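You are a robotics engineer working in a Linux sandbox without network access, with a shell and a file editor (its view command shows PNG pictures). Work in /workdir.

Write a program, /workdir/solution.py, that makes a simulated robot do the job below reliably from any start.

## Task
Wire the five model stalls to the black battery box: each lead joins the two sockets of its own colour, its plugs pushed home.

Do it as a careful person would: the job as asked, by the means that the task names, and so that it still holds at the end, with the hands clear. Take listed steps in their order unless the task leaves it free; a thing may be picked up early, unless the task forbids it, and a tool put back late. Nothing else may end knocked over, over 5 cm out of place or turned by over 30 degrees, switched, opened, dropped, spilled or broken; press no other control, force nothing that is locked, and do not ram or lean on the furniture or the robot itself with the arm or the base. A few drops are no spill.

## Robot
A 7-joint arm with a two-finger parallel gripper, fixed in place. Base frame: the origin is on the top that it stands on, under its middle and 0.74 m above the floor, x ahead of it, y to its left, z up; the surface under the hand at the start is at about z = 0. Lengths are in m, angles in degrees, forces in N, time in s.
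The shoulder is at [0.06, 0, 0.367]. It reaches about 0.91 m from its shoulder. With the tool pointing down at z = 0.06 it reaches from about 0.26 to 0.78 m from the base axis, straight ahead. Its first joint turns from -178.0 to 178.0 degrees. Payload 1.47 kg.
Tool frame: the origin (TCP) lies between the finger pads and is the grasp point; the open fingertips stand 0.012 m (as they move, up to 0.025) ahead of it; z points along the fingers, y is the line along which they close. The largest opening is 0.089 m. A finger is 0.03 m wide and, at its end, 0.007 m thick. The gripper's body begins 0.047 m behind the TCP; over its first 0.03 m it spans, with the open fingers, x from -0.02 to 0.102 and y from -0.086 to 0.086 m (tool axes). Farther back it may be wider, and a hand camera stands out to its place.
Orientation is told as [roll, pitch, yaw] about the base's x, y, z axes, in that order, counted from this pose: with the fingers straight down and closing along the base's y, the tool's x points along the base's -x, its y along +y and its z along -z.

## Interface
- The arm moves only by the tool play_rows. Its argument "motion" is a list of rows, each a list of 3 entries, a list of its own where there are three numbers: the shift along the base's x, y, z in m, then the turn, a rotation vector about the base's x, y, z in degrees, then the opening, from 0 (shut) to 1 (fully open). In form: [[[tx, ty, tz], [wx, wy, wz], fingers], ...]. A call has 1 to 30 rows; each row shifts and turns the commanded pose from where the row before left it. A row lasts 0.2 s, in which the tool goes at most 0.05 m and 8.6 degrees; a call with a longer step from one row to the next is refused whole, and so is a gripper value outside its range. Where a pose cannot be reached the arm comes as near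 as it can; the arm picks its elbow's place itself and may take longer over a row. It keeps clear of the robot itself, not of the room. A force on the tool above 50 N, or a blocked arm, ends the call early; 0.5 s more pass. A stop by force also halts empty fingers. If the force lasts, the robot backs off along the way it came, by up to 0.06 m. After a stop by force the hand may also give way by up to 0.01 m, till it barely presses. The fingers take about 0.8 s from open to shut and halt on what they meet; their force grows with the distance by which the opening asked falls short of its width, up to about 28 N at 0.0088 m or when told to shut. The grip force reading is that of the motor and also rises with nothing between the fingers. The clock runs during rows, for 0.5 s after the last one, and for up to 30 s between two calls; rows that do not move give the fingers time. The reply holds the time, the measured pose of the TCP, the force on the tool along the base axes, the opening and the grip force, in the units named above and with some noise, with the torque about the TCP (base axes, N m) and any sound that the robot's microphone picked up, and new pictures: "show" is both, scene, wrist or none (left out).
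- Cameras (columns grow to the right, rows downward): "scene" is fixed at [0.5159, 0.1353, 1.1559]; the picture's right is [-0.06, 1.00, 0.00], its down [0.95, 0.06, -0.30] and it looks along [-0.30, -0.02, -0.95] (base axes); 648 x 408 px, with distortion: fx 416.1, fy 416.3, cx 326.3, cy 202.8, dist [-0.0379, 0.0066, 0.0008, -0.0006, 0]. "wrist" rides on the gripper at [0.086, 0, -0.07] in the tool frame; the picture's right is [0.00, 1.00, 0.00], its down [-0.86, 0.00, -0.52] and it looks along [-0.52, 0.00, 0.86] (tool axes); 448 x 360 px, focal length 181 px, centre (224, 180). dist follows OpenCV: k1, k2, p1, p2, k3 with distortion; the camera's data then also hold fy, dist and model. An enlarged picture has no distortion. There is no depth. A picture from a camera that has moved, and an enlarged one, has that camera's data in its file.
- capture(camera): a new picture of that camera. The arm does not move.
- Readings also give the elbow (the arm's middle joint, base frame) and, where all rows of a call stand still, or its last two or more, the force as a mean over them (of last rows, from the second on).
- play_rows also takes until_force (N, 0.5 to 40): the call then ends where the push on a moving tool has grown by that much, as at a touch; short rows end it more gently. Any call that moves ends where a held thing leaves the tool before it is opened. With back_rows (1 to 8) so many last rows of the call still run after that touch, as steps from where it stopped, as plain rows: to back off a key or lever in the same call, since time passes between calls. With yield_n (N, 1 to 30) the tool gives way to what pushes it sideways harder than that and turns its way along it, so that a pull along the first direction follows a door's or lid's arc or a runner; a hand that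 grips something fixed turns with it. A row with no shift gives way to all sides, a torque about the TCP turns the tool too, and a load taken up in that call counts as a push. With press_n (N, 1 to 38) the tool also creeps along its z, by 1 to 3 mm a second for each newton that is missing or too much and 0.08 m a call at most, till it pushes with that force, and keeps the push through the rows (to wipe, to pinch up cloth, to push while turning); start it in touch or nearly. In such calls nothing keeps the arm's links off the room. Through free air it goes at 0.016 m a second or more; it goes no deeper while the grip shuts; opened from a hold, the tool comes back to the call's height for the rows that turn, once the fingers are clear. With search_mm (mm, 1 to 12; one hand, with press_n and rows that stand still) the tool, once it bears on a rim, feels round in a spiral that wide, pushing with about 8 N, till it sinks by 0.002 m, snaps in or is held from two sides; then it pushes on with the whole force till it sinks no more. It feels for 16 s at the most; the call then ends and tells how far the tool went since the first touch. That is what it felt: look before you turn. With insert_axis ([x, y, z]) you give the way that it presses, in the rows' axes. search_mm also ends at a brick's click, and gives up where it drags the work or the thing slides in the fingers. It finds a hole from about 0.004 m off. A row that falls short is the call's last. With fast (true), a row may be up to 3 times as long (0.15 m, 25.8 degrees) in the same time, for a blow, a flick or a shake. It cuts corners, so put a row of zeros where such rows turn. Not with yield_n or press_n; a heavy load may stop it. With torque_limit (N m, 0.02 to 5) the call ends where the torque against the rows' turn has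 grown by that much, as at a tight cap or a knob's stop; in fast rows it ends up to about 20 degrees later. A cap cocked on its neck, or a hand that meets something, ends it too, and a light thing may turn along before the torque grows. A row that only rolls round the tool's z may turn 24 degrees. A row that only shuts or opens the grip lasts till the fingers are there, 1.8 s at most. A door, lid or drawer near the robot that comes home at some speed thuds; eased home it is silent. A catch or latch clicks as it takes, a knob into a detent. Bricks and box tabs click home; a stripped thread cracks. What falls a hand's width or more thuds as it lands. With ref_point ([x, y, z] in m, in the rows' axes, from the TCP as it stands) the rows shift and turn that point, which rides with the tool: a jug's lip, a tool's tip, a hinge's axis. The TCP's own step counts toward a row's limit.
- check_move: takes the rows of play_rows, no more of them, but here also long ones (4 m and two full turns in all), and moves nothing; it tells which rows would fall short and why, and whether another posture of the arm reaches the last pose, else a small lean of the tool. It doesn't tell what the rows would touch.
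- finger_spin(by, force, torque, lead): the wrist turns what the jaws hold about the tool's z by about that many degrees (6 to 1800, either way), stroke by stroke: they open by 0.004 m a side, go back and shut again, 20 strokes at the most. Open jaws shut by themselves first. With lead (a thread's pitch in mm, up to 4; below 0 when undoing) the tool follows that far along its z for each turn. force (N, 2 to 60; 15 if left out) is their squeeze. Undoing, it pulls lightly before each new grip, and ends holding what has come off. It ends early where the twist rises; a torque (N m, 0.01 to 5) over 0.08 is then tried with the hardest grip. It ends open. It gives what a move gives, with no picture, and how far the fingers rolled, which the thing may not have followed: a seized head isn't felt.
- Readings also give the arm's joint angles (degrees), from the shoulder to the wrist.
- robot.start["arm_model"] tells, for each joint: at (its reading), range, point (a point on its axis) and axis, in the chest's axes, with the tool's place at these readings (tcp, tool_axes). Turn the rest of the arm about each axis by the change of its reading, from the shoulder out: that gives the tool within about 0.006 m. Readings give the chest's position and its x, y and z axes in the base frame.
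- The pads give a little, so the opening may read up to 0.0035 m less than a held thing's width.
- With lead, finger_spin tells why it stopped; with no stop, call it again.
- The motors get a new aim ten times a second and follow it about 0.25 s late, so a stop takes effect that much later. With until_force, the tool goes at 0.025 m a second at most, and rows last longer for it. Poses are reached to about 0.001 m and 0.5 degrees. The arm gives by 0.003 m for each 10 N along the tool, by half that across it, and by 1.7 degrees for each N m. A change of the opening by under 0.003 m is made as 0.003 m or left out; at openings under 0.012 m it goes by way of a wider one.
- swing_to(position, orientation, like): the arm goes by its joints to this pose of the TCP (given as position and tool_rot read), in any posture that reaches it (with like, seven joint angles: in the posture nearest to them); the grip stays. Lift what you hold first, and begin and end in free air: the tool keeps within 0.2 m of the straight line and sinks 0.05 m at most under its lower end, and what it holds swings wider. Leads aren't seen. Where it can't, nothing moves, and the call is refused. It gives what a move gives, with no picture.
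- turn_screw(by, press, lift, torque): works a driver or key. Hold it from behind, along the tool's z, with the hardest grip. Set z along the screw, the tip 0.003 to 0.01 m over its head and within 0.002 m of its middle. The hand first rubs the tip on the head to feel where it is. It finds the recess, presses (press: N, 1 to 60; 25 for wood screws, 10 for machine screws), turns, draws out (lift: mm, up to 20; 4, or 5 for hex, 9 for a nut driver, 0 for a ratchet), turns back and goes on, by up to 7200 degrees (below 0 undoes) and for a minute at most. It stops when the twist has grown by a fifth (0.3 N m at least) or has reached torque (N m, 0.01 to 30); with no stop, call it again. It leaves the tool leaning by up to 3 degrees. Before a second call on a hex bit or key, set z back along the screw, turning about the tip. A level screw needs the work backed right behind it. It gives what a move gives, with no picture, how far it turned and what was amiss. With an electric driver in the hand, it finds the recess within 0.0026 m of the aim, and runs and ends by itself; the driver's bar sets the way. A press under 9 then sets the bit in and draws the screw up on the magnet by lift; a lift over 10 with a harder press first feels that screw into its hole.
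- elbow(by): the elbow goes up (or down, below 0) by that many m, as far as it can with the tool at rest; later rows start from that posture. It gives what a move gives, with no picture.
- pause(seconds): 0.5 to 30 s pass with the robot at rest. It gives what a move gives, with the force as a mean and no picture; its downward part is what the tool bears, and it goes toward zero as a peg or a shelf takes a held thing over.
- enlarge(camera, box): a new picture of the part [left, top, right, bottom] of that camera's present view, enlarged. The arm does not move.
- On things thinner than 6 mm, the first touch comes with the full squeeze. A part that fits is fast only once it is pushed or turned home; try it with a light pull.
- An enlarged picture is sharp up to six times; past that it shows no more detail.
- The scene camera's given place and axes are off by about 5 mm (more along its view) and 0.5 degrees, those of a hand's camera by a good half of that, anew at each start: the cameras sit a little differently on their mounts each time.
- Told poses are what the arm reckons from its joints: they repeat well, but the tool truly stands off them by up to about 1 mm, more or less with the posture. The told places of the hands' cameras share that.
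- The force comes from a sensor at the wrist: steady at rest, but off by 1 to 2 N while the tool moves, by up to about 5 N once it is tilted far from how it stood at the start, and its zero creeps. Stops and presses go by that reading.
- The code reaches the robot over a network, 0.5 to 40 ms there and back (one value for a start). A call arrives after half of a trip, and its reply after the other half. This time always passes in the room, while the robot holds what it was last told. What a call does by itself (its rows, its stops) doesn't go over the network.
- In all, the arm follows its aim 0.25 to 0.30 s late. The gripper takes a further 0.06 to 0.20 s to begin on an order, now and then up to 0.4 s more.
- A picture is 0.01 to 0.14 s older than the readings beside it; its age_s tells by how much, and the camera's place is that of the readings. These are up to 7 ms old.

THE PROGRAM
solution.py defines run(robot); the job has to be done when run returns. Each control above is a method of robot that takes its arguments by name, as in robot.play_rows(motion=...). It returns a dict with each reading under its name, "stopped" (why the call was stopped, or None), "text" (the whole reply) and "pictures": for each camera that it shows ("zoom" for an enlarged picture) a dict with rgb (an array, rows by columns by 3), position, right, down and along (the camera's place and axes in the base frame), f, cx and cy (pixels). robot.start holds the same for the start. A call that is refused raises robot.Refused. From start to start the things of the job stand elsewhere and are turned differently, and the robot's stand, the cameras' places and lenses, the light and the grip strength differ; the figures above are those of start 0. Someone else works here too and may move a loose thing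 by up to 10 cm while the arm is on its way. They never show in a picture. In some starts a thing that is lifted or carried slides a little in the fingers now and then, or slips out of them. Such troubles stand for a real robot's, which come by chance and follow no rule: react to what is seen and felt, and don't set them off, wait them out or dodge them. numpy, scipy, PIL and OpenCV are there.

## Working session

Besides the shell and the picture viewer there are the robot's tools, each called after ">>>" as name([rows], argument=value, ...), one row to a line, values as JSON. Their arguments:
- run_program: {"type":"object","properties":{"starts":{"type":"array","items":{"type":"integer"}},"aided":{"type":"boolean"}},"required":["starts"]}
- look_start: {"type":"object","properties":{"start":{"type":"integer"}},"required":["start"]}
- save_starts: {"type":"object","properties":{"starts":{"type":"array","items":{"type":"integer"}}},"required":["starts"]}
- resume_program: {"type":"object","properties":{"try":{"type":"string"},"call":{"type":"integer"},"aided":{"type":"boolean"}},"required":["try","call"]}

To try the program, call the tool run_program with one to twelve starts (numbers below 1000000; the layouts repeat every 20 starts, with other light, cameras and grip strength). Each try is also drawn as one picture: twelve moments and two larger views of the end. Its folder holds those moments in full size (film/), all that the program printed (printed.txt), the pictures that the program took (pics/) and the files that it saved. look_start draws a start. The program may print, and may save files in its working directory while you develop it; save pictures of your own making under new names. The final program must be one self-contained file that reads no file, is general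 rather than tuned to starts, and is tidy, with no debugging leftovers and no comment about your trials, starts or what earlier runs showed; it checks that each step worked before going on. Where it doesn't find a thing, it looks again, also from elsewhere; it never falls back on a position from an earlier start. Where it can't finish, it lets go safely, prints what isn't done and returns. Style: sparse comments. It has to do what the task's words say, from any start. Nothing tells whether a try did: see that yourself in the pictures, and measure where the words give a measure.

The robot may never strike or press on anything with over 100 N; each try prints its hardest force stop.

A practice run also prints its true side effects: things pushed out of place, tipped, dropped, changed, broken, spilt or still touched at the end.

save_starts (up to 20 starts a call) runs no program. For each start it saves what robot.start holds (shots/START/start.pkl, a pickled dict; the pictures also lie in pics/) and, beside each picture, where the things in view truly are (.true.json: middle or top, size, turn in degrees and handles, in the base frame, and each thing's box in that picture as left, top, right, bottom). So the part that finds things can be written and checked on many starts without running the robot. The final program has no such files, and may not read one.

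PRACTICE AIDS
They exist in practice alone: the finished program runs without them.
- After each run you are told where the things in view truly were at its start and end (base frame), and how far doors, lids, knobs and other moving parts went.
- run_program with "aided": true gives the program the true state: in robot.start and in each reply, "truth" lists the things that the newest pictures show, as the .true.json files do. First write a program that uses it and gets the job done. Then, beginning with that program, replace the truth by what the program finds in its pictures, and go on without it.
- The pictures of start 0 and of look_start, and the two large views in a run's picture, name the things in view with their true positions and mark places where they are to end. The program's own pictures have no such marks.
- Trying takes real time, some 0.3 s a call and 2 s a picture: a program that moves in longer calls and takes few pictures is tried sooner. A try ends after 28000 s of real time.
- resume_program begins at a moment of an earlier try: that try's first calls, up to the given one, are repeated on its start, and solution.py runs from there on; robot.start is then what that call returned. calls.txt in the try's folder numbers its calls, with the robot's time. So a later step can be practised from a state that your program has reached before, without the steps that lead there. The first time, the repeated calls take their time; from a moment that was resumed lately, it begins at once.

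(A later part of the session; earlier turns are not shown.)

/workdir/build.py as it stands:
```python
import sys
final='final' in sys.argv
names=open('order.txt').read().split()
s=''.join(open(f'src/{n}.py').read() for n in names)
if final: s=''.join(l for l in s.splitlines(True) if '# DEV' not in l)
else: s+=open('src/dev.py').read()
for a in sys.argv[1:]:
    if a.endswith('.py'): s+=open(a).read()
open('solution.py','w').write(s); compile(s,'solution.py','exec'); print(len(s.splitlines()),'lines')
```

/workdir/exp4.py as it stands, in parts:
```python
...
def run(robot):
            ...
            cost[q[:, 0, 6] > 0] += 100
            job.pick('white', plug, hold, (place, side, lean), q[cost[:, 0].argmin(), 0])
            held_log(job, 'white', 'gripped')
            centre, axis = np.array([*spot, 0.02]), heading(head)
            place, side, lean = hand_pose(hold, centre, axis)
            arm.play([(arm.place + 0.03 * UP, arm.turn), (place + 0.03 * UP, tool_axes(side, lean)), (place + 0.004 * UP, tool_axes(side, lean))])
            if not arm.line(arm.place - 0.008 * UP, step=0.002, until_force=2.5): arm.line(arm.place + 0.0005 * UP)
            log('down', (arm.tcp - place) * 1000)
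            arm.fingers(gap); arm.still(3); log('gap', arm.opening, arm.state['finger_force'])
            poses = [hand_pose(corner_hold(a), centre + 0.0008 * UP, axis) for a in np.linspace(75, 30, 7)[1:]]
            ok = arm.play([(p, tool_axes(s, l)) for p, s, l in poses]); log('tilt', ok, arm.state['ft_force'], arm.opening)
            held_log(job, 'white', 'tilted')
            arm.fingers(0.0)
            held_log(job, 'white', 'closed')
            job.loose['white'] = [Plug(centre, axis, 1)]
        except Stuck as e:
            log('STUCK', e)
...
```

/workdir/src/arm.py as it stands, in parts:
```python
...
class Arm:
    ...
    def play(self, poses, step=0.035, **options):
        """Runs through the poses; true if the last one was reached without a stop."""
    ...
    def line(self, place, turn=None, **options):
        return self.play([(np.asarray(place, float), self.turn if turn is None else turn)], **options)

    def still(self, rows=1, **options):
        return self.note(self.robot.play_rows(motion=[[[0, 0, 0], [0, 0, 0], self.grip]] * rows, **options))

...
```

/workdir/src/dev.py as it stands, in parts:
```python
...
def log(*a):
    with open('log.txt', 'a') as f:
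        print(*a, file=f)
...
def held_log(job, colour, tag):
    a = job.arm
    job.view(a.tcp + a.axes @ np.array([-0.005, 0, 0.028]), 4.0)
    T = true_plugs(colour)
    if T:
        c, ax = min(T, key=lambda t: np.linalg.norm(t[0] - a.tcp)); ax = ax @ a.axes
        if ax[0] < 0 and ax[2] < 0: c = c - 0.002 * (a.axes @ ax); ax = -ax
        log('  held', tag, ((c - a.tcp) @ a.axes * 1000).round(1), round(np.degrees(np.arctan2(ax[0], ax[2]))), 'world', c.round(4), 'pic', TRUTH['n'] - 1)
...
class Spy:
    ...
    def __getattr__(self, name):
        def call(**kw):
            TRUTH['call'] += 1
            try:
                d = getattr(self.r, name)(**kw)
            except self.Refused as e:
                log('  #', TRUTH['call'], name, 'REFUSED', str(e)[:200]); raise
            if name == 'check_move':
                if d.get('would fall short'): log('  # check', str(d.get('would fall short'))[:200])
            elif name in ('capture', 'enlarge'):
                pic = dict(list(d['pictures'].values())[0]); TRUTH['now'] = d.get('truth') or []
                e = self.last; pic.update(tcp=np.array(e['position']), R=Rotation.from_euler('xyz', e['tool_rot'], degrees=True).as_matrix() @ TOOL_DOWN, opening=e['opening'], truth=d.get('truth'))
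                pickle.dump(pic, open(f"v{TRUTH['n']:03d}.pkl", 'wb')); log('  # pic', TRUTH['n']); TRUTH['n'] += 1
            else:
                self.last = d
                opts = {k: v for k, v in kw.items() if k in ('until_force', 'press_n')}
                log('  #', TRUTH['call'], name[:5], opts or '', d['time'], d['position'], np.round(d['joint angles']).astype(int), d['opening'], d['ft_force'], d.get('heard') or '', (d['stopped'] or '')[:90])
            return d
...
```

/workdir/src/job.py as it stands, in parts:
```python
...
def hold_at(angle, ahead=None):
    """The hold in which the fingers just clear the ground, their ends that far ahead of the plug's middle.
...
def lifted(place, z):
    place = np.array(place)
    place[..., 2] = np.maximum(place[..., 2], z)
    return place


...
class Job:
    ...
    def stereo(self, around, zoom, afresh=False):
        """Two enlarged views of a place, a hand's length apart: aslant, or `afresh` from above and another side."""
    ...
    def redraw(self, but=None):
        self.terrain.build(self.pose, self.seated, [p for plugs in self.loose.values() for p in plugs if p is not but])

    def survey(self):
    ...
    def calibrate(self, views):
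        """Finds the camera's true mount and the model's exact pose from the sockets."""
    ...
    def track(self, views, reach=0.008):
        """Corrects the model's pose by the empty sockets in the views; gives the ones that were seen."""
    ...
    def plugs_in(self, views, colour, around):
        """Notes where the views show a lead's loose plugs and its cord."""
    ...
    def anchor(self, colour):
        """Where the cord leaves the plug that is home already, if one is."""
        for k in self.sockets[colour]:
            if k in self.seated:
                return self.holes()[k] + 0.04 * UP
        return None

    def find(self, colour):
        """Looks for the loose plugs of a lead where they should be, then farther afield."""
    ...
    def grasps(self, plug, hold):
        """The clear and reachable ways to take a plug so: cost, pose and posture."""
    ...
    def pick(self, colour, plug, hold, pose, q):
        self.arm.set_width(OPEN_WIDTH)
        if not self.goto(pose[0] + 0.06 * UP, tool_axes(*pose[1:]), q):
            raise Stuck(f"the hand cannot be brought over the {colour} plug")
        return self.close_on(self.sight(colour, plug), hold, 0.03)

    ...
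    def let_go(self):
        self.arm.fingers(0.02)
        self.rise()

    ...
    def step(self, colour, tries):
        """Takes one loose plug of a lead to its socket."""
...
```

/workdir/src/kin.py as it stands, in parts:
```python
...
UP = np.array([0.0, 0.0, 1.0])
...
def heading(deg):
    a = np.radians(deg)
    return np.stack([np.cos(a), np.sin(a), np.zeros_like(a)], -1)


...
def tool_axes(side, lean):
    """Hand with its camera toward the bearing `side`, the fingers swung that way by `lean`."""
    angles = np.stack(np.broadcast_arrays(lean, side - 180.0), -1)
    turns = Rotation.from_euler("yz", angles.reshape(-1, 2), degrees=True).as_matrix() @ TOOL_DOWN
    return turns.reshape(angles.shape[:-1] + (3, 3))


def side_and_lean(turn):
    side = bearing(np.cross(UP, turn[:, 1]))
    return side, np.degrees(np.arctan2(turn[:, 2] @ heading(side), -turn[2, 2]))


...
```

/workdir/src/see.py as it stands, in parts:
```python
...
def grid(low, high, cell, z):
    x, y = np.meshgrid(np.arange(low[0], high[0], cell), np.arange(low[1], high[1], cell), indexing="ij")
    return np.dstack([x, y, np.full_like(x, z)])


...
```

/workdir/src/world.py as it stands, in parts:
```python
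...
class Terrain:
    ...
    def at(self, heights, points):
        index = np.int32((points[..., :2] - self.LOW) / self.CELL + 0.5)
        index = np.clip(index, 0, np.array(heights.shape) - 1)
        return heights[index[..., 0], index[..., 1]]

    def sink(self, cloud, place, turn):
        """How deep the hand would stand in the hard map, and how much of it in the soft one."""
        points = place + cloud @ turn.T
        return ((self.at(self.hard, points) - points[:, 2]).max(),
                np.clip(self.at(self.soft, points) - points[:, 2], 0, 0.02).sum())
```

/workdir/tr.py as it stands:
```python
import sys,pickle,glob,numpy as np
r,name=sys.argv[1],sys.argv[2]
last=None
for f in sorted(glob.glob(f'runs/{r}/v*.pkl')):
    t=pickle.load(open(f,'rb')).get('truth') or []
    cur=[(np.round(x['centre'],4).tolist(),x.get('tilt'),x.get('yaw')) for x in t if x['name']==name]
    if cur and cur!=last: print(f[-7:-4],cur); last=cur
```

```bash
cd /workdir && cat > exp5.py <<'EOF'

VARS = [(60, 0.004, 0.0, -42, 12), (75, 0.0, 0.0118, -45, 8), (75, 0.0, 0.0, -45, 20), (90, 0.0, 0.0118, -48, 10), (60, 0.004, 0.0115, -42, 6), (75, 0.0, 0.0121, -45, 4)]
def run(robot):
    robot = Spy(robot)
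    job = Job(robot); arm = job.arm
    job.calibrate(job.survey())
    board = min(job.terrain.boards, key=lambda b: b[:, 1].mean())
    middle = np.array([*board.mean(0), 0.0])
    views = job.stereo(middle, 1.6)
    for c in ('yellow', 'green'): job.plugs_in(views, c, middle)
    job.step('yellow', 0); job.let_go()
    first = int(abs(job.pose[0]) * 1e4) % 6
    fingers = arm.fingers
    for n in range(3):
        a0, ahead, width, L, N = VARS[(first + n) % 6]
        log('VAR', a0, ahead, width, L, N)
        try:
            plug = job.find('yellow')[0]
            job.redraw(but=plug)
            hold = hold_at(a0, ahead)
            g = job.grasps(plug, hold)
            if not g: log('RES no grasp'); continue
            arm.fingers = lambda w: fingers(w or width)
            hold = job.pick('yellow', plug, hold, *g[0][1:])
            arm.fingers = fingers
            arm.still(3)
            log('RES grip', arm.opening, arm.state['finger_force'])
            held_log(job, 'yellow', 'gripped')
            side0 = side_and_lean(arm.turn)[0]
            pivot = hold.centre - 0.002 * np.array([np.sin(np.radians(a0)), 0, np.cos(np.radians(a0))])
            def pose(tip, side, s, sink=0.0):
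                turn = tool_axes(side, L)
                return tip - 0.023 * (np.sin(np.radians(s)) * heading(side) - np.cos(np.radians(s)) * UP) - turn @ pivot - sink * UP, turn
            best = None
            for p in grid(plug.centre[:2] - 0.1, plug.centre[:2] + 0.101, 0.02, 0).reshape(-1, 3):
                z = job.terrain.at(job.terrain.hard, p + np.vstack([[0, 0, 0], 0.015 * heading(np.arange(0., 360, 45))]))
                if np.ptp(z) > 0 or z[0] > 0.015 or np.linalg.norm((p - job.anchor('yellow'))[:2]) > 0.27: continue
                tip = p + (z[0] + 0.002) * UP
                for d in range(-60, 61, 15):
                    cost = np.linalg.norm(p[:2] - plug.centre[:2]) * 10 + abs(d) / 60
                    if best and cost > best[0]: continue
                    if all(job.terrain.sink(job.shut_hand, *pose(tip, side0 + d, s, 0.002))[0] < -0.002 for s in (a0 + L, 20 + L)):
                        pl, tu = pose(tip, side0 + d, a0 + L)
                        cost += 0.3 * arm.kin.track(arm.q, np.array([[lifted(arm.place, 0.1)], [lifted(pl, 0.1)], [pl]]), np.array([[arm.turn], [tu], [tu]]))[1][0]
                        if not best or cost < best[0]: best = (cost, tip, side0 + d)
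            if best is None or not np.isfinite(best[0]): log('RES no spot'); job.let_go(); continue
            _, tip, side = best
            pl, tu = pose(tip, side, a0 + L)
            log('RES spot', tip.round(3), round(side), round(best[0], 1))
            arm.play([(lifted(arm.place, 0.09), arm.turn), (lifted(pl, 0.09), tu), (pl + 0.007 * UP, tu)])
            held_log(job, 'yellow', 'over')
            arm.line(pl - 0.006 * UP, step=0.002, until_force=2)
            log('RES touch', ((arm.tcp - pl) * 1000).round(1))
            tip = tip + (arm.tcp - pl) * UP
            for s in np.linspace(a0 + L, 20 + L, 5):
                arm.line(*pose(tip, side, s, N / 4300), step=0.002)
                f = np.array(arm.state['ft_force'])
                log('RES s', round(s), 'a', round(s - L), 'F', round(f @ heading(side), 1), f[2])
                held_log(job, 'yellow', 'arc')
            arm.line(arm.place + 0.008 * UP)
            arm.fingers(0.0)
            held_log(job, 'yellow', 'done')
            job.expected['yellow'] = tip
            job.let_go()
        except Stuck as e:
            arm.fingers = fingers
            log('RES stuck', e); job.let_go()
EOF
python3 build.py exp5.py
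```

```text
1336 lines
```

>>> run_program(starts=[0,3,4,5,7,9], aided=true)

```text
start 0: the program ran to its end; ended at 140 s after 97 calls; force stops 0; side effects: none; picture: runs/015_start0/film.png
truly, at the start (base frame, m): red lead middle [0.331, 0.265, 0.016]; red plug middle [0.209, 0.286, 0.02], turned -90.0 degrees; red plug middle [0.209, 0.244, 0.02], turned -90.0 degrees; yellow lead middle [0.334, -0.32, 0.016]; yellow plug middle [0.217, -0.283, 0.02], turned -98.0 degrees; yellow plug middle [0.211, -0.324, 0.02], turned -98.0 degrees; green lead middle [0.323, -0.403, 0.016]; green plug middle [0.205, -0.366, 0.02], turned -98.0 degrees; green plug middle [0.2, -0.408, 0.02], turned -98.0 degrees; blue lead middle [0.331, 0.345, 0.016]; blue plug middle [0.209, 0.366, 0.02], turned -90.0 degrees; blue plug middle [0.209, 0.324, 0.02], turned -90.0 degrees; white lead middle [0.331, 0.185, 0.016]; white plug middle [0.209, 0.206, 0.02], turned -90.0 degrees; white plug middle [0.209, 0.164, 0.02], turned -90.0 degrees; wide lead board middle [0.305, 0.265, 0.007], turned -90.0 degrees
truly, at the end (base frame, m): red lead middle [0.331, 0.265, 0.016]; red plug middle [0.209, 0.286, 0.02], turned -90.0 degrees; red plug middle [0.209, 0.244, 0.02], turned -90.0 degrees; yellow lead middle [0.325, -0.151, 0.066]; yellow plug middle [0.206, -0.101, 0.057], turned 24.0 degrees; yellow plug middle [0.285, -0.284, 0.02], turned -58.0 degrees; green lead middle [0.323, -0.403, 0.016]; green plug middle [0.205, -0.366, 0.02], turned -98.0 degrees; green plug middle [0.2, -0.408, 0.02], turned -98.0 degrees; blue lead middle [0.331, 0.345, 0.016]; blue plug middle [0.209, 0.366, 0.02], turned -90.0 degrees; blue plug middle [0.209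, 0.324, 0.02], turned -90.0 degrees; white lead middle [0.331, 0.185, 0.016]; white plug middle [0.209, 0.206, 0.02], turned -90.0 degrees; white plug middle [0.209, 0.164, 0.02], turned -90.0 degrees; narrow lead board middle [0.303, -0.358, 0.007], turned -98.0 degrees

start 3: the program ran to its end; ended at 143 s after 111 calls; force stops 0; side effects: none; picture: runs/015_start3/film.png
truly, at the start (base frame, m): red lead middle [0.32, 0.316, 0.016]; red plug middle [0.198, 0.337, 0.02], turned -90.0 degrees; red plug middle [0.198, 0.296, 0.02], turned -90.0 degrees; yellow lead middle [0.342, -0.245, 0.016]; yellow plug middle [0.221, -0.219, 0.02], turned -92.0 degrees; yellow plug middle [0.22, -0.261, 0.02], turned -92.0 degrees; green lead middle [0.339, -0.329, 0.016]; green plug middle [0.218, -0.303, 0.02], turned -92.0 degrees; green plug middle [0.217, -0.345, 0.02], turned -92.0 degrees; blue lead middle [0.32, 0.396, 0.016]; blue plug middle [0.199, 0.417, 0.02], turned -90.0 degrees; blue plug middle [0.199, 0.376, 0.02], turned -90.0 degrees; white lead middle [0.319, 0.236, 0.016]; white plug middle [0.198, 0.257, 0.02], turned -90.0 degrees; white plug middle [0.198, 0.216, 0.02], turned -90.0 degrees; wide lead board middle [0.294, 0.316, 0.007], turned -90.0 degrees
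truly, at the end (base frame, m): red lead middle [0.32, 0.316, 0.016]; red plug middle [0.198, 0.337, 0.02], turned -90.0 degrees; red plug middle [0.198, 0.296, 0.02], turned -90.0 degrees; yellow lead middle [0.328, -0.106, 0.067]; yellow plug middle [0.209, -0.06, 0.057], turned 24.0 degrees; yellow plug middle [0.289, -0.236, 0.021], turned -60.0 degrees; green lead middle [0.339, -0.329, 0.016]; green plug middle [0.218, -0.303, 0.02], turned -92.0 degrees; green plug middle [0.217, -0.345, 0.02], turned -92.0 degrees; blue lead middle [0.32, 0.396, 0.016]; blue plug middle [0.199, 0.417, 0.02], turned -90.0 degrees; blue plug middle [0.199, 0.376, 0.02], turned -90.0 degrees; white lead middle [0.319, 0.236, 0.016]; white plug middle [0.198, 0.257, 0.02], turned -90.0 degrees; white plug middle [0.198, 0.216, 0.02], turned -90.0 degrees; narrow lead board middle [0.315, -0.285, 0.007], turned -92.0 degrees

start 4: the program ran to its end; ended at 130 s after 93 calls; force stops 0; side effects: none; picture: runs/015_start4/film.png
truly, at the start (base frame, m): red lead middle [0.323, 0.366, 0.016]; red plug middle [0.2, 0.382, 0.02], turned -87.0 degrees; red plug middle [0.202, 0.34, 0.02], turned -87.0 degrees; yellow lead middle [0.284, -0.191, 0.016]; yellow plug middle [0.161, -0.186, 0.02], turned -82.0 degrees; yellow plug middle [0.166, -0.228, 0.02], turned -82.0 degrees; green lead middle [0.295, -0.275, 0.016]; green plug middle [0.172, -0.27, 0.02], turned -82.0 degrees; green plug middle [0.177, -0.311, 0.02], turned -82.0 degrees; blue lead middle [0.319, 0.446, 0.016]; blue plug middle [0.196, 0.462, 0.02], turned -87.0 degrees; blue plug middle [0.198, 0.42, 0.02], turned -87.0 degrees; white lead middle [0.326, 0.286, 0.016]; white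 plug middle [0.204, 0.302, 0.02], turned -87.0 degrees; white plug middle [0.206, 0.26, 0.02], turned -87.0 degrees; model stall street middle [0.332, 0.048, 0.04], turned -89.0 degrees
truly, at the end (base frame, m): red lead middle [0.323, 0.366, 0.016]; red plug middle [0.2, 0.382, 0.02], turned -87.0 degrees; red plug middle [0.202, 0.34, 0.02], turned -87.0 degrees; yellow lead middle [0.29, -0.017, 0.048]; yellow plug middle [0.262, -0.004, 0.057], turned 15.0 degrees; yellow plug middle [0.229, -0.178, 0.02], turned 28.0 degrees; green lead middle [0.295, -0.275, 0.016]; green plug middle [0.172, -0.27, 0.02], turned -82.0 degrees; green plug middle [0.177, -0.311, 0.02], turned -83.0 degrees; blue lead middle [0.319, 0.446, 0.016]; blue plug middle [0.196, 0.462, 0.02], turned -87.0 degrees; blue plug middle [0.198, 0.42, 0.02], turned -87.0 degrees; white lead middle [0.326, 0.286, 0.016]; white plug middle [0.204, 0.302, 0.02], turned -87.0 degrees; white plug middle [0.206, 0.26, 0.02], turned -87.0 degrees; narrow lead board middle [0.264, -0.236, 0.007], turned -82.0 degrees

start 5: the program ran to its end; ended at 133 s after 91 calls; force stops 0; side effects: none; picture: runs/015_start5/film.png
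truly, at the start (base frame, m): red lead middle [0.291, 0.318, 0.016]; red plug middle [0.169, 0.333, 0.02], turned -87.0 degrees; red plug middle [0.171, 0.291, 0.02], turned -87.0 degrees; yellow lead middle [0.309, -0.27, 0.016]; yellow plug middle [0.187, -0.253, 0.02], turned -88.0 degrees; yellow plug middle [0.189, -0.294, 0.02], turned -88.0 degrees; green lead middle [0.312, -0.354, 0.016]; green plug middle [0.19, -0.337, 0.02], turned -88.0 degrees; green plug middle [0.191, -0.378, 0.02], turned -88.0 degrees; blue lead middle [0.287, 0.398, 0.016]; blue plug middle [0.165, 0.413, 0.02], turned -87.0 degrees; blue plug middle [0.167, 0.371, 0.02], turned -87.0 degrees; white lead middle [0.295, 0.238, 0.016]; white plug middle [0.173, 0.253, 0.02], turned -87.0 degrees; white plug middle [0.175, 0.211, 0.02], turned -87.0 degrees; wide lead board middle [0.265, 0.317, 0.007], turned -87.0 degrees
truly, at the end (base frame, m): red lead middle [0.291, 0.318, 0.016]; red plug middle [0.169, 0.333, 0.02], turned -87.0 degrees; red plug middle [0.171, 0.291, 0.02], turned -87.0 degrees; yellow lead middle [0.252, -0.062, 0.046]; yellow plug middle [0.221, -0.055, 0.057], turned 20.0 degrees; yellow plug middle [0.304, -0.213, 0.01], turned 57.0 degrees; green lead middle [0.312, -0.354, 0.016]; green plug middle [0.19, -0.337, 0.02], turned -88.0 degrees; green plug middle [0.191, -0.378, 0.02], turned -88.0 degrees; blue lead middle [0.287, 0.398, 0.016]; blue plug middle [0.165, 0.413, 0.02], turned -87.0 degrees; blue plug middle [0.167, 0.371, 0.02], turned -87.0 degrees; white lead middle [0.295, 0.238, 0.016]; white plug middle [0.173, 0.253, 0.02], turned -87.0 degrees; white plug middle [0.175, 0.211, 0.02], turned -87.0 degrees; narrow lead board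 middle [0.285, -0.312, 0.007], turned -88.0 degrees

start 7: the program ran to its end; ended at 121 s after 99 calls; force stops 0; side effects: none; picture: runs/015_start7/film.png
truly, at the start (base frame, m): red lead middle [0.316, 0.407, 0.016]; red plug middle [0.193, 0.417, 0.02], turned -85.0 degrees; red plug middle [0.197, 0.376, 0.02], turned -85.0 degrees; yellow lead middle [0.323, -0.152, 0.016]; yellow plug middle [0.203, -0.123, 0.02], turned -94.0 degrees; yellow plug middle [0.2, -0.164, 0.02], turned -94.0 degrees; green lead middle [0.317, -0.236, 0.016]; green plug middle [0.198, -0.206, 0.02], turned -94.0 degrees; green plug middle [0.195, -0.248, 0.02], turned -94.0 degrees; blue lead middle [0.31, 0.486, 0.016]; blue plug middle [0.186, 0.497, 0.02], turned -85.0 degrees; blue plug middle [0.19, 0.455, 0.02], turned -85.0 degrees; white lead middle [0.323, 0.327, 0.016]; white plug middle [0.2, 0.338, 0.02], turned -85.0 degrees; white plug middle [0.203, 0.296, 0.02], turned -85.0 degrees; model stall street middle [0.265, 0.087, 0.04], turned -90.0 degrees
truly, at the end (base frame, m): red lead middle [0.316, 0.407, 0.016]; red plug middle [0.193, 0.417, 0.02], turned -85.0 degrees; red plug middle [0.197, 0.376, 0.02], turned -85.0 degrees; yellow lead middle [0.311, 0.035, 0.071]; yellow plug middle [0.195, 0.036, 0.057], turned 69.0 degrees; yellow plug middle [0.367, -0.117, 0.02], turned 1.0 degrees; green lead middle [0.317, -0.236, 0.016]; green plug middle [0.198, -0.206, 0.02], turned -94.0 degrees; green plug middle [0.195, -0.248, 0.02], turned -94.0 degrees; blue lead middle [0.31, 0.486, 0.016]; blue plug middle [0.186, 0.497, 0.02], turned -85.0 degrees; blue plug middle [0.19, 0.455, 0.02], turned -85.0 degrees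; white lead middle [0.323, 0.327, 0.016]; white plug middle [0.2, 0.338, 0.02], turned -85.0 degrees; white plug middle [0.203, 0.296, 0.02], turned -85.0 degrees; narrow lead board middle [0.294, -0.192, 0.007], turned -94.0 degrees

start 9: the program ran to its end; ended at 152 s after 121 calls; force stops 0; side effects: none; picture: runs/015_start9/film.png
truly, at the start (base frame, m): red lead middle [0.329, 0.371, 0.016]; red plug middle [0.207, 0.386, 0.02], turned -87.0 degrees; red plug middle [0.209, 0.344, 0.02], turned -87.0 degrees; yellow lead middle [0.338, -0.196, 0.016]; yellow plug middle [0.22, -0.162, 0.02], turned -96.0 degrees; yellow plug middle [0.215, -0.203, 0.02], turned -96.0 degrees; green lead middle [0.329, -0.279, 0.016]; green plug middle [0.211, -0.245, 0.02], turned -96.0 degrees; green plug middle [0.206, -0.287, 0.02], turned -96.0 degrees; blue lead middle [0.325, 0.451, 0.016]; blue plug middle [0.202, 0.466, 0.02], turned -87.0 degrees; blue plug middle [0.205, 0.424, 0.02], turned -87.0 degrees; white lead middle [0.334, 0.291, 0.016]; white plug middle [0.211, 0.306, 0.02], turned -87.0 degrees; white plug middle [0.213, 0.264, 0.02], turned -87.0 degrees; wide lead board middle [0.304, 0.37, 0.007], turned -87.0 degrees
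truly, at the end (base frame, m): red lead middle [0.329, 0.371, 0.016]; red plug middle [0.207, 0.386, 0.02], turned -87.0 degrees; red plug middle [0.209, 0.344, 0.02], turned -87.0 degrees; yellow lead middle [0.337, 0.041, 0.069]; yellow plug middle [0.212, 0.006, 0.057], turned 43.0 degrees; yellow plug middle [0.441, -0.076, 0.006], turned 28.0 degrees; green lead middle [0.329, -0.279, 0.016]; blue lead middle [0.325, 0.451, 0.016]; blue plug middle [0.202, 0.466, 0.02], turned -87.0 degrees; blue plug middle [0.205, 0.424, 0.02], turned -87.0 degrees; white lead middle [0.334, 0.291, 0.016]; white plug middle [0.211, 0.306, 0.02], turned -87.0 degrees; white plug middle [0.213, 0.264, 0.02], turned -87.0 degrees; model stall street middle [0.282, 0.056, 0.04], turned -91.0 degrees; narrow lead board middle [0.308, -0.234, 0.007], turned -96.0 degrees; green cloth middle [0.338, -0.428, 0.024], its own corners [[0.338, -0.417, 0.001], [0.254, -0.476, 0.002], [0.39, -0.396, 0.033], [0.465, -0.445, 0.001]], 17% lying open
```

```bash
cd /workdir; for s in 0 3 4 5 7 9; do echo "== $s"; awk '/^VAR/{f=1} f' runs/015_start$s/log.txt | grep -E "^(VAR|RES|  held)" | sed 's/world.*//; s/  */ /g; s/RES //; s/held //' | tr '\n' ';' | sed 's/VAR/\nVAR/g'; echo; done
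```

```text
== 0

VAR 75 0.0 0.0121 -45 4;grip 0.012 0.9; gripped [ 1. 0.2 24.2] 75 ;no spot;
VAR 60 0.004 0.0 -42 12;grip 0.012 28.2; gripped [-3.9 -0.2 25.5] 59 ;no spot;
VAR 75 0.0 0.0118 -45 8;grip 0.012 1.0; gripped [ 0.6 -0. 24.1] 74 ;no spot;
== 3

VAR 75 0.0 0.0118 -45 8;grip 0.0118 0.0; gripped [-0.5 -0.1 25.7] 84 ;spot [ 0.369 -0.256 0.016] -136 1.2; over [51.8 72. -0.9] 132 ;touch [-0.7 -0.6 -5.8];s 30 a 75 F -0.1 -0.3; arc [ 42.3 71.9 -11. ] 132 ;s 16 a 61 F -0.6 -0.7; arc [40.4 71.8 -6.2] 132 ;s 2 a 48 F -0.8 -0.7; arc [36.8 71.8 -1. ] 132 ;s -11 a 34 F -0.8 -0.6; arc [33. 72.3 2.3] 132 ;s -25 a 20 F -0.1 -0.8; arc [28. 72.1 4.1] 132 ; done [33.6 72. 10. ] 132 ;
VAR 75 0.0 0.0 -45 20;grip 0.0118 27.6; gripped [ 1.4 -0.1 23.2] 72 ;no spot;
VAR 90 0.0 0.0118 -48 10;grip 0.0118 0.8; gripped [ 1.8 -0.2 19.2] 87 ;no spot;
== 4

VAR 75 0.0 0.0121 -45 4;grip 0.012 0.5; gripped [ 0.5 1. 24. ] 86 ;no spot;
VAR 60 0.004 0.0 -42 12;grip 0.012 28.9; gripped [-4.6 0.5 25.3] 60 ;no spot;
VAR 75 0.0 0.0118 -45 8;stuck the hand cannot be brought over the yellow plug;
== 5

VAR 60 0.004 0.0 -42 12;grip 0.012 28.1; gripped [-2.8 0.4 26.2] 60 ;spot [ 0.323 -0.18 0.002] -109 11.8; over [-3.2 -0.2 26.7] 42 ;touch [-0. -0.5 2.1];s 18 a 60 F 1.4 9.8; arc [-3. -0.7 25.9] 42 ;s 8 a 50 F -3.0 7.8; arc [-3.2 -0.2 26.2] 43 ;s -2 a 40 F -3.5 7.9; arc [-2.8 -0.4 25.8] 43 ;s -12 a 30 F -3.0 7.3; arc [-3.4 -0.3 26.3] 43 ;s -22 a 20 F -4.4 10.1; arc [-3.5 -0.4 26.5] 43 ; done [-3.1 -0.2 26. ] 42 ;
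VAR 75 0.0 0.0118 -45 8;no grasp;
VAR 75 0.0 0.0 -45 20;no grasp;
== 7

VAR 90 0.0 0.0118 -48 10;grip 0.012 0.5; gripped [ 2.1 -0.4 20. ] 90 ;no spot;
VAR 60 0.004 0.0115 -42 6;no grasp;
VAR 75 0.0 0.0121 -45 4;grip 0.012 0.6; gripped [ 1.2 0.1 22.1] 75 ;no spot;
== 9

VAR 75 0.0 0.0121 -45 4;grip 0.012 0.1; gripped [ 0.6 0.1 27.8] 63 ;no spot;
VAR 60 0.004 0.0 -42 12;grip 0.012 27.6; gripped [-3.9 0.1 25.9] 60 ;no spot;
VAR 75 0.0 0.0118 -45 8;grip 0.012 1.4; gripped [ 2.6 -0.1 24.6] 75 ;spot [ 0.431 -0.074 0.002] -45 0.8; over [ 2.2 0.2 24.2] 75 ;touch [0.5 0.8 0.9];s 30 a 75 F 0.0 0.6; arc [ 1. 0.6 23.5] 84 ;s 16 a 61 F 0.0 0.1; arc [ 1. -0.4 23.9] 84 ;s 2 a 48 F -0.1 0.0; arc [ 1. 0.4 23.7] 84 ;s -11 a 34 F -0.1 -0.1; arc [ 1.3 -0.5 23.6] 84 ;s -25 a 20 F 0.0 0.0; arc [ 1.2 0.3 23.2] 84 ; done [ 0.9 0.3 23.5] 85 ;
```

```bash
cd /workdir && for s in 5 12 10 7; do echo == $s; for n in 'narrow lead board' 'wide lead board' 'model stall street'; do python3 tr.py 014_start$s "$n" | sed -n '1p;$p' | tr '\n' ' '; echo; done; done; python3 - <<'EOF'
import pickle
t=pickle.load(open('/workdir/runs/015_start5/v024.pkl','rb'))['truth']
for x in t:
    if 'plug' in x['name'] or 'board' in x['name'] or 'lead' in x['name']: print(x)
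EOF
awk '/^VAR/{f=1} f' runs/015_start5/log.txt | sed -n 14,40p | cut -c1-160
```

```text
== 5
002 [([0.285, -0.312, 0.007], 0, -88.0)] 002 [([0.285, -0.312, 0.007], 0, -88.0)] 
001 [([0.265, 0.317, 0.007], 0, -87.0)] 001 [([0.265, 0.317, 0.007], 0, -87.0)] 
000 [([0.289, -0.001, 0.04], 0, -88.0)] 185 [([0.26, -0.16, 0.04], 0, -96.0)] 
== 12
008 [([0.256, -0.202, 0.007], 0, -96.0)] 069 [([0.226, -0.295, 0.007], 0, -101.0)] 
006 [([0.249, 0.423, 0.007], 0, -86.0)] 006 [([0.249, 0.423, 0.007], 0, -86.0)] 
000 [([0.233, 0.089, 0.04], 0, -88.0)] 130 [([0.218, -0.046, 0.04], 0, -101.0)] 
== 10
002 [([0.328, -0.242, 0.007], 0, -93.0)] 045 [([0.327, -0.244, 0.007], 0, -94.0)] 
001 [([0.305, 0.365, 0.007], 0, -90.0)] 074 [([0.305, 0.42, 0.007], 0, -96.0)] 
000 [([0.267, 0.059, 0.04], 0, -90.0)] 108 [([0.229, 0.126, 0.04], 0, -98.0)] 
== 7
008 [([0.294, -0.192, 0.007], 0, -94.0)] 008 [([0.294, -0.192, 0.007], 0, -94.0)] 
006 [([0.29, 0.405, 0.007], 0, -85.0)] 174 [([0.259, 0.472, 0.007], 0, -78.0)] 
000 [([0.265, 0.087, 0.04], 0, -90.0)] 165 [([0.337, 0.161, 0.04], 0, -54.0)] 
{'name': 'red lead', 'centre': [0.291, 0.318, 0.016], 'corners': [[0.191, 0.334, 0.02], [0.194, 0.292, 0.02], [0.376, 0.303, 0.016], [0.371, 0.339, 0.016]], 'top_z': 0.02}
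{'name': 'red plug', 'centre': [0.169, 0.333, 0.02], 'size': [0.012, 0.012, 0.048], 'yaw': -87.0, 'tilt': 90, 'foot_top_z': [0.014, 0.026]}
{'name': 'red plug', 'centre': [0.171, 0.291, 0.02], 'size': [0.012, 0.012, 0.048], 'yaw': -87.0, 'tilt': 90, 'foot_top_z': [0.014, 0.026]}
{'name': 'yellow lead', 'centre': [0.278, -0.054, 0.065], 'corners': [[0.235, -0.003, 0.094], [0.325, -0.173, 0.044], [0.325, -0.173, 0.044], [0.26, 0.023, 0.056]], 'top_z': 0.103}
{'name': 'yellow plug', 'centre': [0.221, -0.055, 0.057], 'size': [0.012, 0.012, 0.048], 'yaw': 20.0, 'tilt': 1, 'foot_top_z': [0.033, 0.08]}
{'name': 'yellow plug', 'centre': [0.323, -0.18, 0.023], 'size': [0.012, 0.012, 0.048], 'yaw': 71.0, 'tilt': 18, 'foot_top_z': [-0.002, 0.047]}
{'name': 'green lead', 'centre': [0.312, -0.354, 0.016], 'corners': [[0.213, -0.336, 0.02], [0.214, -0.378, 0.02], [0.396, -0.369, 0.016], [0.395, -0.338, 0.016]], 'top_z': 0.02}
{'name': 'green plug', 'centre': [0.19, -0.337, 0.02], 'size': [0.012, 0.012, 0.048], 'yaw': -88.0, 'tilt': 90, 'foot_top_z': [0.014, 0.026]}
{'name': 'green plug', 'centre': [0.191, -0.378, 0.02], 'size': [0.012, 0.012, 0.048], 'yaw': -88.0, 'tilt': 90, 'foot_top_z': [0.014, 0.026]}
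{'name': 'blue lead', 'centre': [0.287, 0.398, 0.016], 'corners': [[0.187, 0.414, 0.02], [0.189, 0.372, 0.02], [0.373, 0.388, 0.016], [0.373, 0.418, 0.016]], 'top_z': 0.02}
{'name': 'blue plug', 'centre': [0.165, 0.413, 0.02], 'size': [0.012, 0.012, 0.048], 'yaw': -87.0, 'tilt': 90, 'foot_top_z': [0.014, 0.026]}
{'name': 'blue plug', 'centre': [0.167, 0.371, 0.02], 'size': [0.012, 0.012, 0.048], 'yaw': -87.0, 'tilt': 90, 'foot_top_z': [0.014, 0.026]}
{'name': 'white lead', 'centre': [0.295, 0.238, 0.016], 'corners': [[0.195, 0.254, 0.02], [0.198, 0.212, 0.02], [0.379, 0.224, 0.016], [0.377, 0.256, 0.016]], 'top_z': 0.02}
{'name': 'white plug', 'centre': [0.173, 0.253, 0.02], 'size': [0.012, 0.012, 0.048], 'yaw': -87.0, 'tilt': 90, 'foot_top_z': [0.014, 0.026]}
{'name': 'white plug', 'centre': [0.175, 0.211, 0.02], 'size': [0.012, 0.012, 0.048], 'yaw': -87.0, 'tilt': 90, 'foot_top_z': [0.014, 0.026]}
{'name': 'narrow lead board', 'centre': [0.285, -0.312, 0.007], 'size': [0.17, 0.28, 0.014], 'yaw': -88.0, 'tilt': 0, 'foot_top_z': [0.0, 0.014]}
  # 59 play_ {'until_force': 3} 97.0 [0.2246, -0.2338, 0.0432] [  16   38  -54  149 -129   -1 -151] 0.0256 [-0.8, 0.3, 0.4]  stopped in row 6: the force on the 
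  # 60 play_  97.8 [0.2247, -0.234, 0.0442] [  17   39  -54  149 -129   -1 -151] 0.0256 [-0.8, 0.1, -0.1]  
touch True [-0.1 -0.1  0.8]
  # 61 play_  99.0 [0.2247, -0.234, 0.0441] [  17   39  -54  149 -129   -1 -151] 0.012 [-0.7, 0.1, 0.1]  
  # 62 play_  100.2 [0.2247, -0.234, 0.0441] [  17   39  -54  149 -129   -1 -151] 0.012 [-0.7, 0.1, 0.0]  
RES grip 0.012 28.1
  # pic 20
  held gripped [-2.8  0.4 26.2] 60 world [ 0.2207 -0.2439  0.02  ] pic 20
RES spot [ 0.323 -0.18   0.002] -109 11.8
  # 64 play_  105.9 [0.3184, -0.1932, 0.0437] [ -59   58   -5  105 -140  -58 -168] 0.012 [0.5, -0.3, 1.9]  
  # pic 21
  held over [-3.2 -0.2 26.7] 42 world [ 0.3253 -0.1741  0.026 ] pic 21
  # 66 play_ {'until_force': 2} 107.4 [0.3182, -0.1933, 0.0392] [ -59   58   -5  104 -139  -58 -168] 0.012 [0.5, -0.4, 2.0]  stopped in row 5: the force on the 
RES touch [-0.  -0.5  2.1]
  # 67 play_  108.3 [0.3182, -0.1934, 0.0392] [ -59   59   -5  104 -139  -58 -168] 0.012 [-0.5, -1.3, 9.8]  
RES s 18 a 60 F 1.4 9.8
  # pic 22
  held arc [-3.  -0.7 25.9] 42 world [ 0.3253 -0.1751  0.022 ] pic 22
  # 69 play_  109.6 [0.3175, -0.195, 0.0392] [ -59   59   -5  104 -140  -58 -169] 0.012 [1.8, 2.6, 7.8]  
RES s 8 a 50 F -3.0 7.8
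  # pic 23
  held arc [-3.2 -0.2 26.2] 43 world [ 0.3243 -0.1761  0.022 ] pic 23
  # 71 play_  110.8 [0.3165, -0.1985, 0.0391] [ -60   59   -6  103 -140  -59 -168] 0.012 [1.6, 3.2, 7.9]  
RES s -2 a 40 F -3.5 7.9
  # pic 24
  held arc [-2.8 -0.4 25.8] 43 world [ 0.3233 -0.1801  0.022 ] pic 24
  # 73 play_  112.0 [0.3154, -0.2022, 0.0391] [ -60   60   -6  102 -140  -60 -168] 0.012 [1.7, 2.6, 7.3]  
```

```bash
cd /workdir && python3 - <<'EOF'
import pickle,cv2,numpy as np
ims=[]
for r,k in [('014_start4',15),('014_start4',26),('014_start4',51),('014_start4',88),('014_start9',56),('014_start2',115),('015_start5',21),('015_start9',24),('014_start4',89)]:
    p=pickle.load(open(f'runs/{r}/v{k:03d}.pkl','rb')); im=p['rgb'][...,::-1].copy(); cv2.putText(im,f'{r[-2:]} {k}',(4,18),0,.6,(0,255,255),2); ims.append(im)
cv2.imwrite('v/a.png',np.vstack([np.hstack(ims[i:i+3]) for i in (0,3,6)]))
EOF
```

```text
(no output)
```

View /workdir/v/a.png

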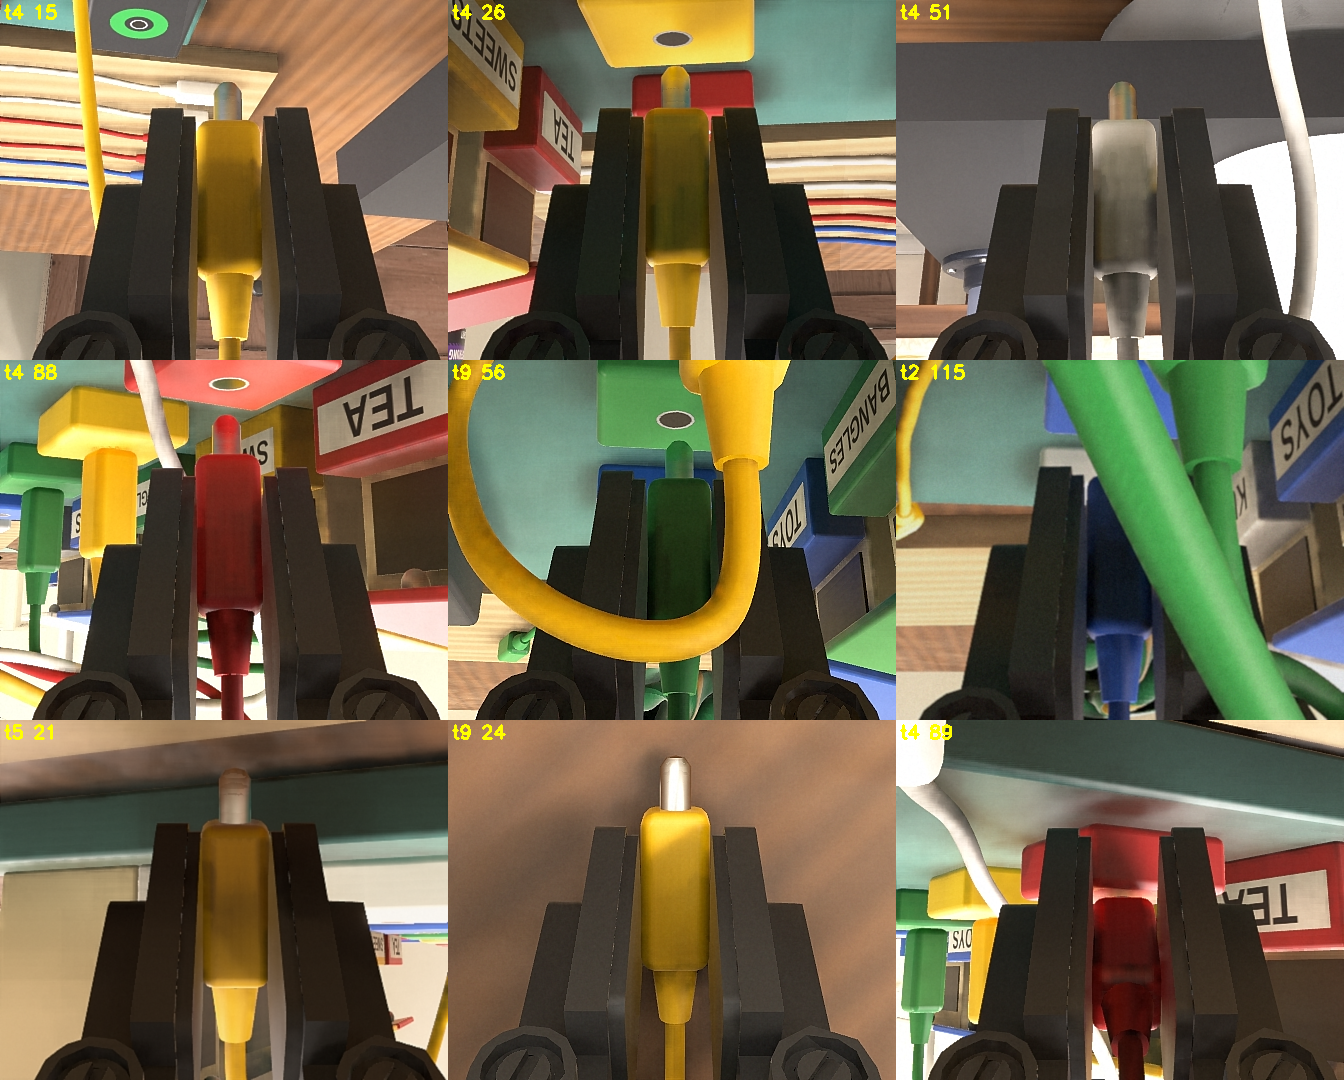

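```bash
cd /workdir; ls; wc -l src/*.py
```

```text
base.py
build.py
devlib.py
exp1.py
exp2.py
exp3.py
exp4.py
exp5.py
geo.py
ins.py
mont.py
order.txt
pics
rep.py
runs
sh.py
shots
solution.py
src
src_v1
start0
t1.py
t10.py
t11.py
t12.py
t2.py
t3.py
t4.py
t5.py
t6.py
t7.py
t8.py
t9.py
t_col.py
t_kin.py
topview.py
tr.py
v
   85 src/arm.py
   59 src/dev.py
  587 src/job.py
  116 src/kin.py
  101 src/plug.py
  195 src/see.py
  126 src/world.py
 1269 total
```

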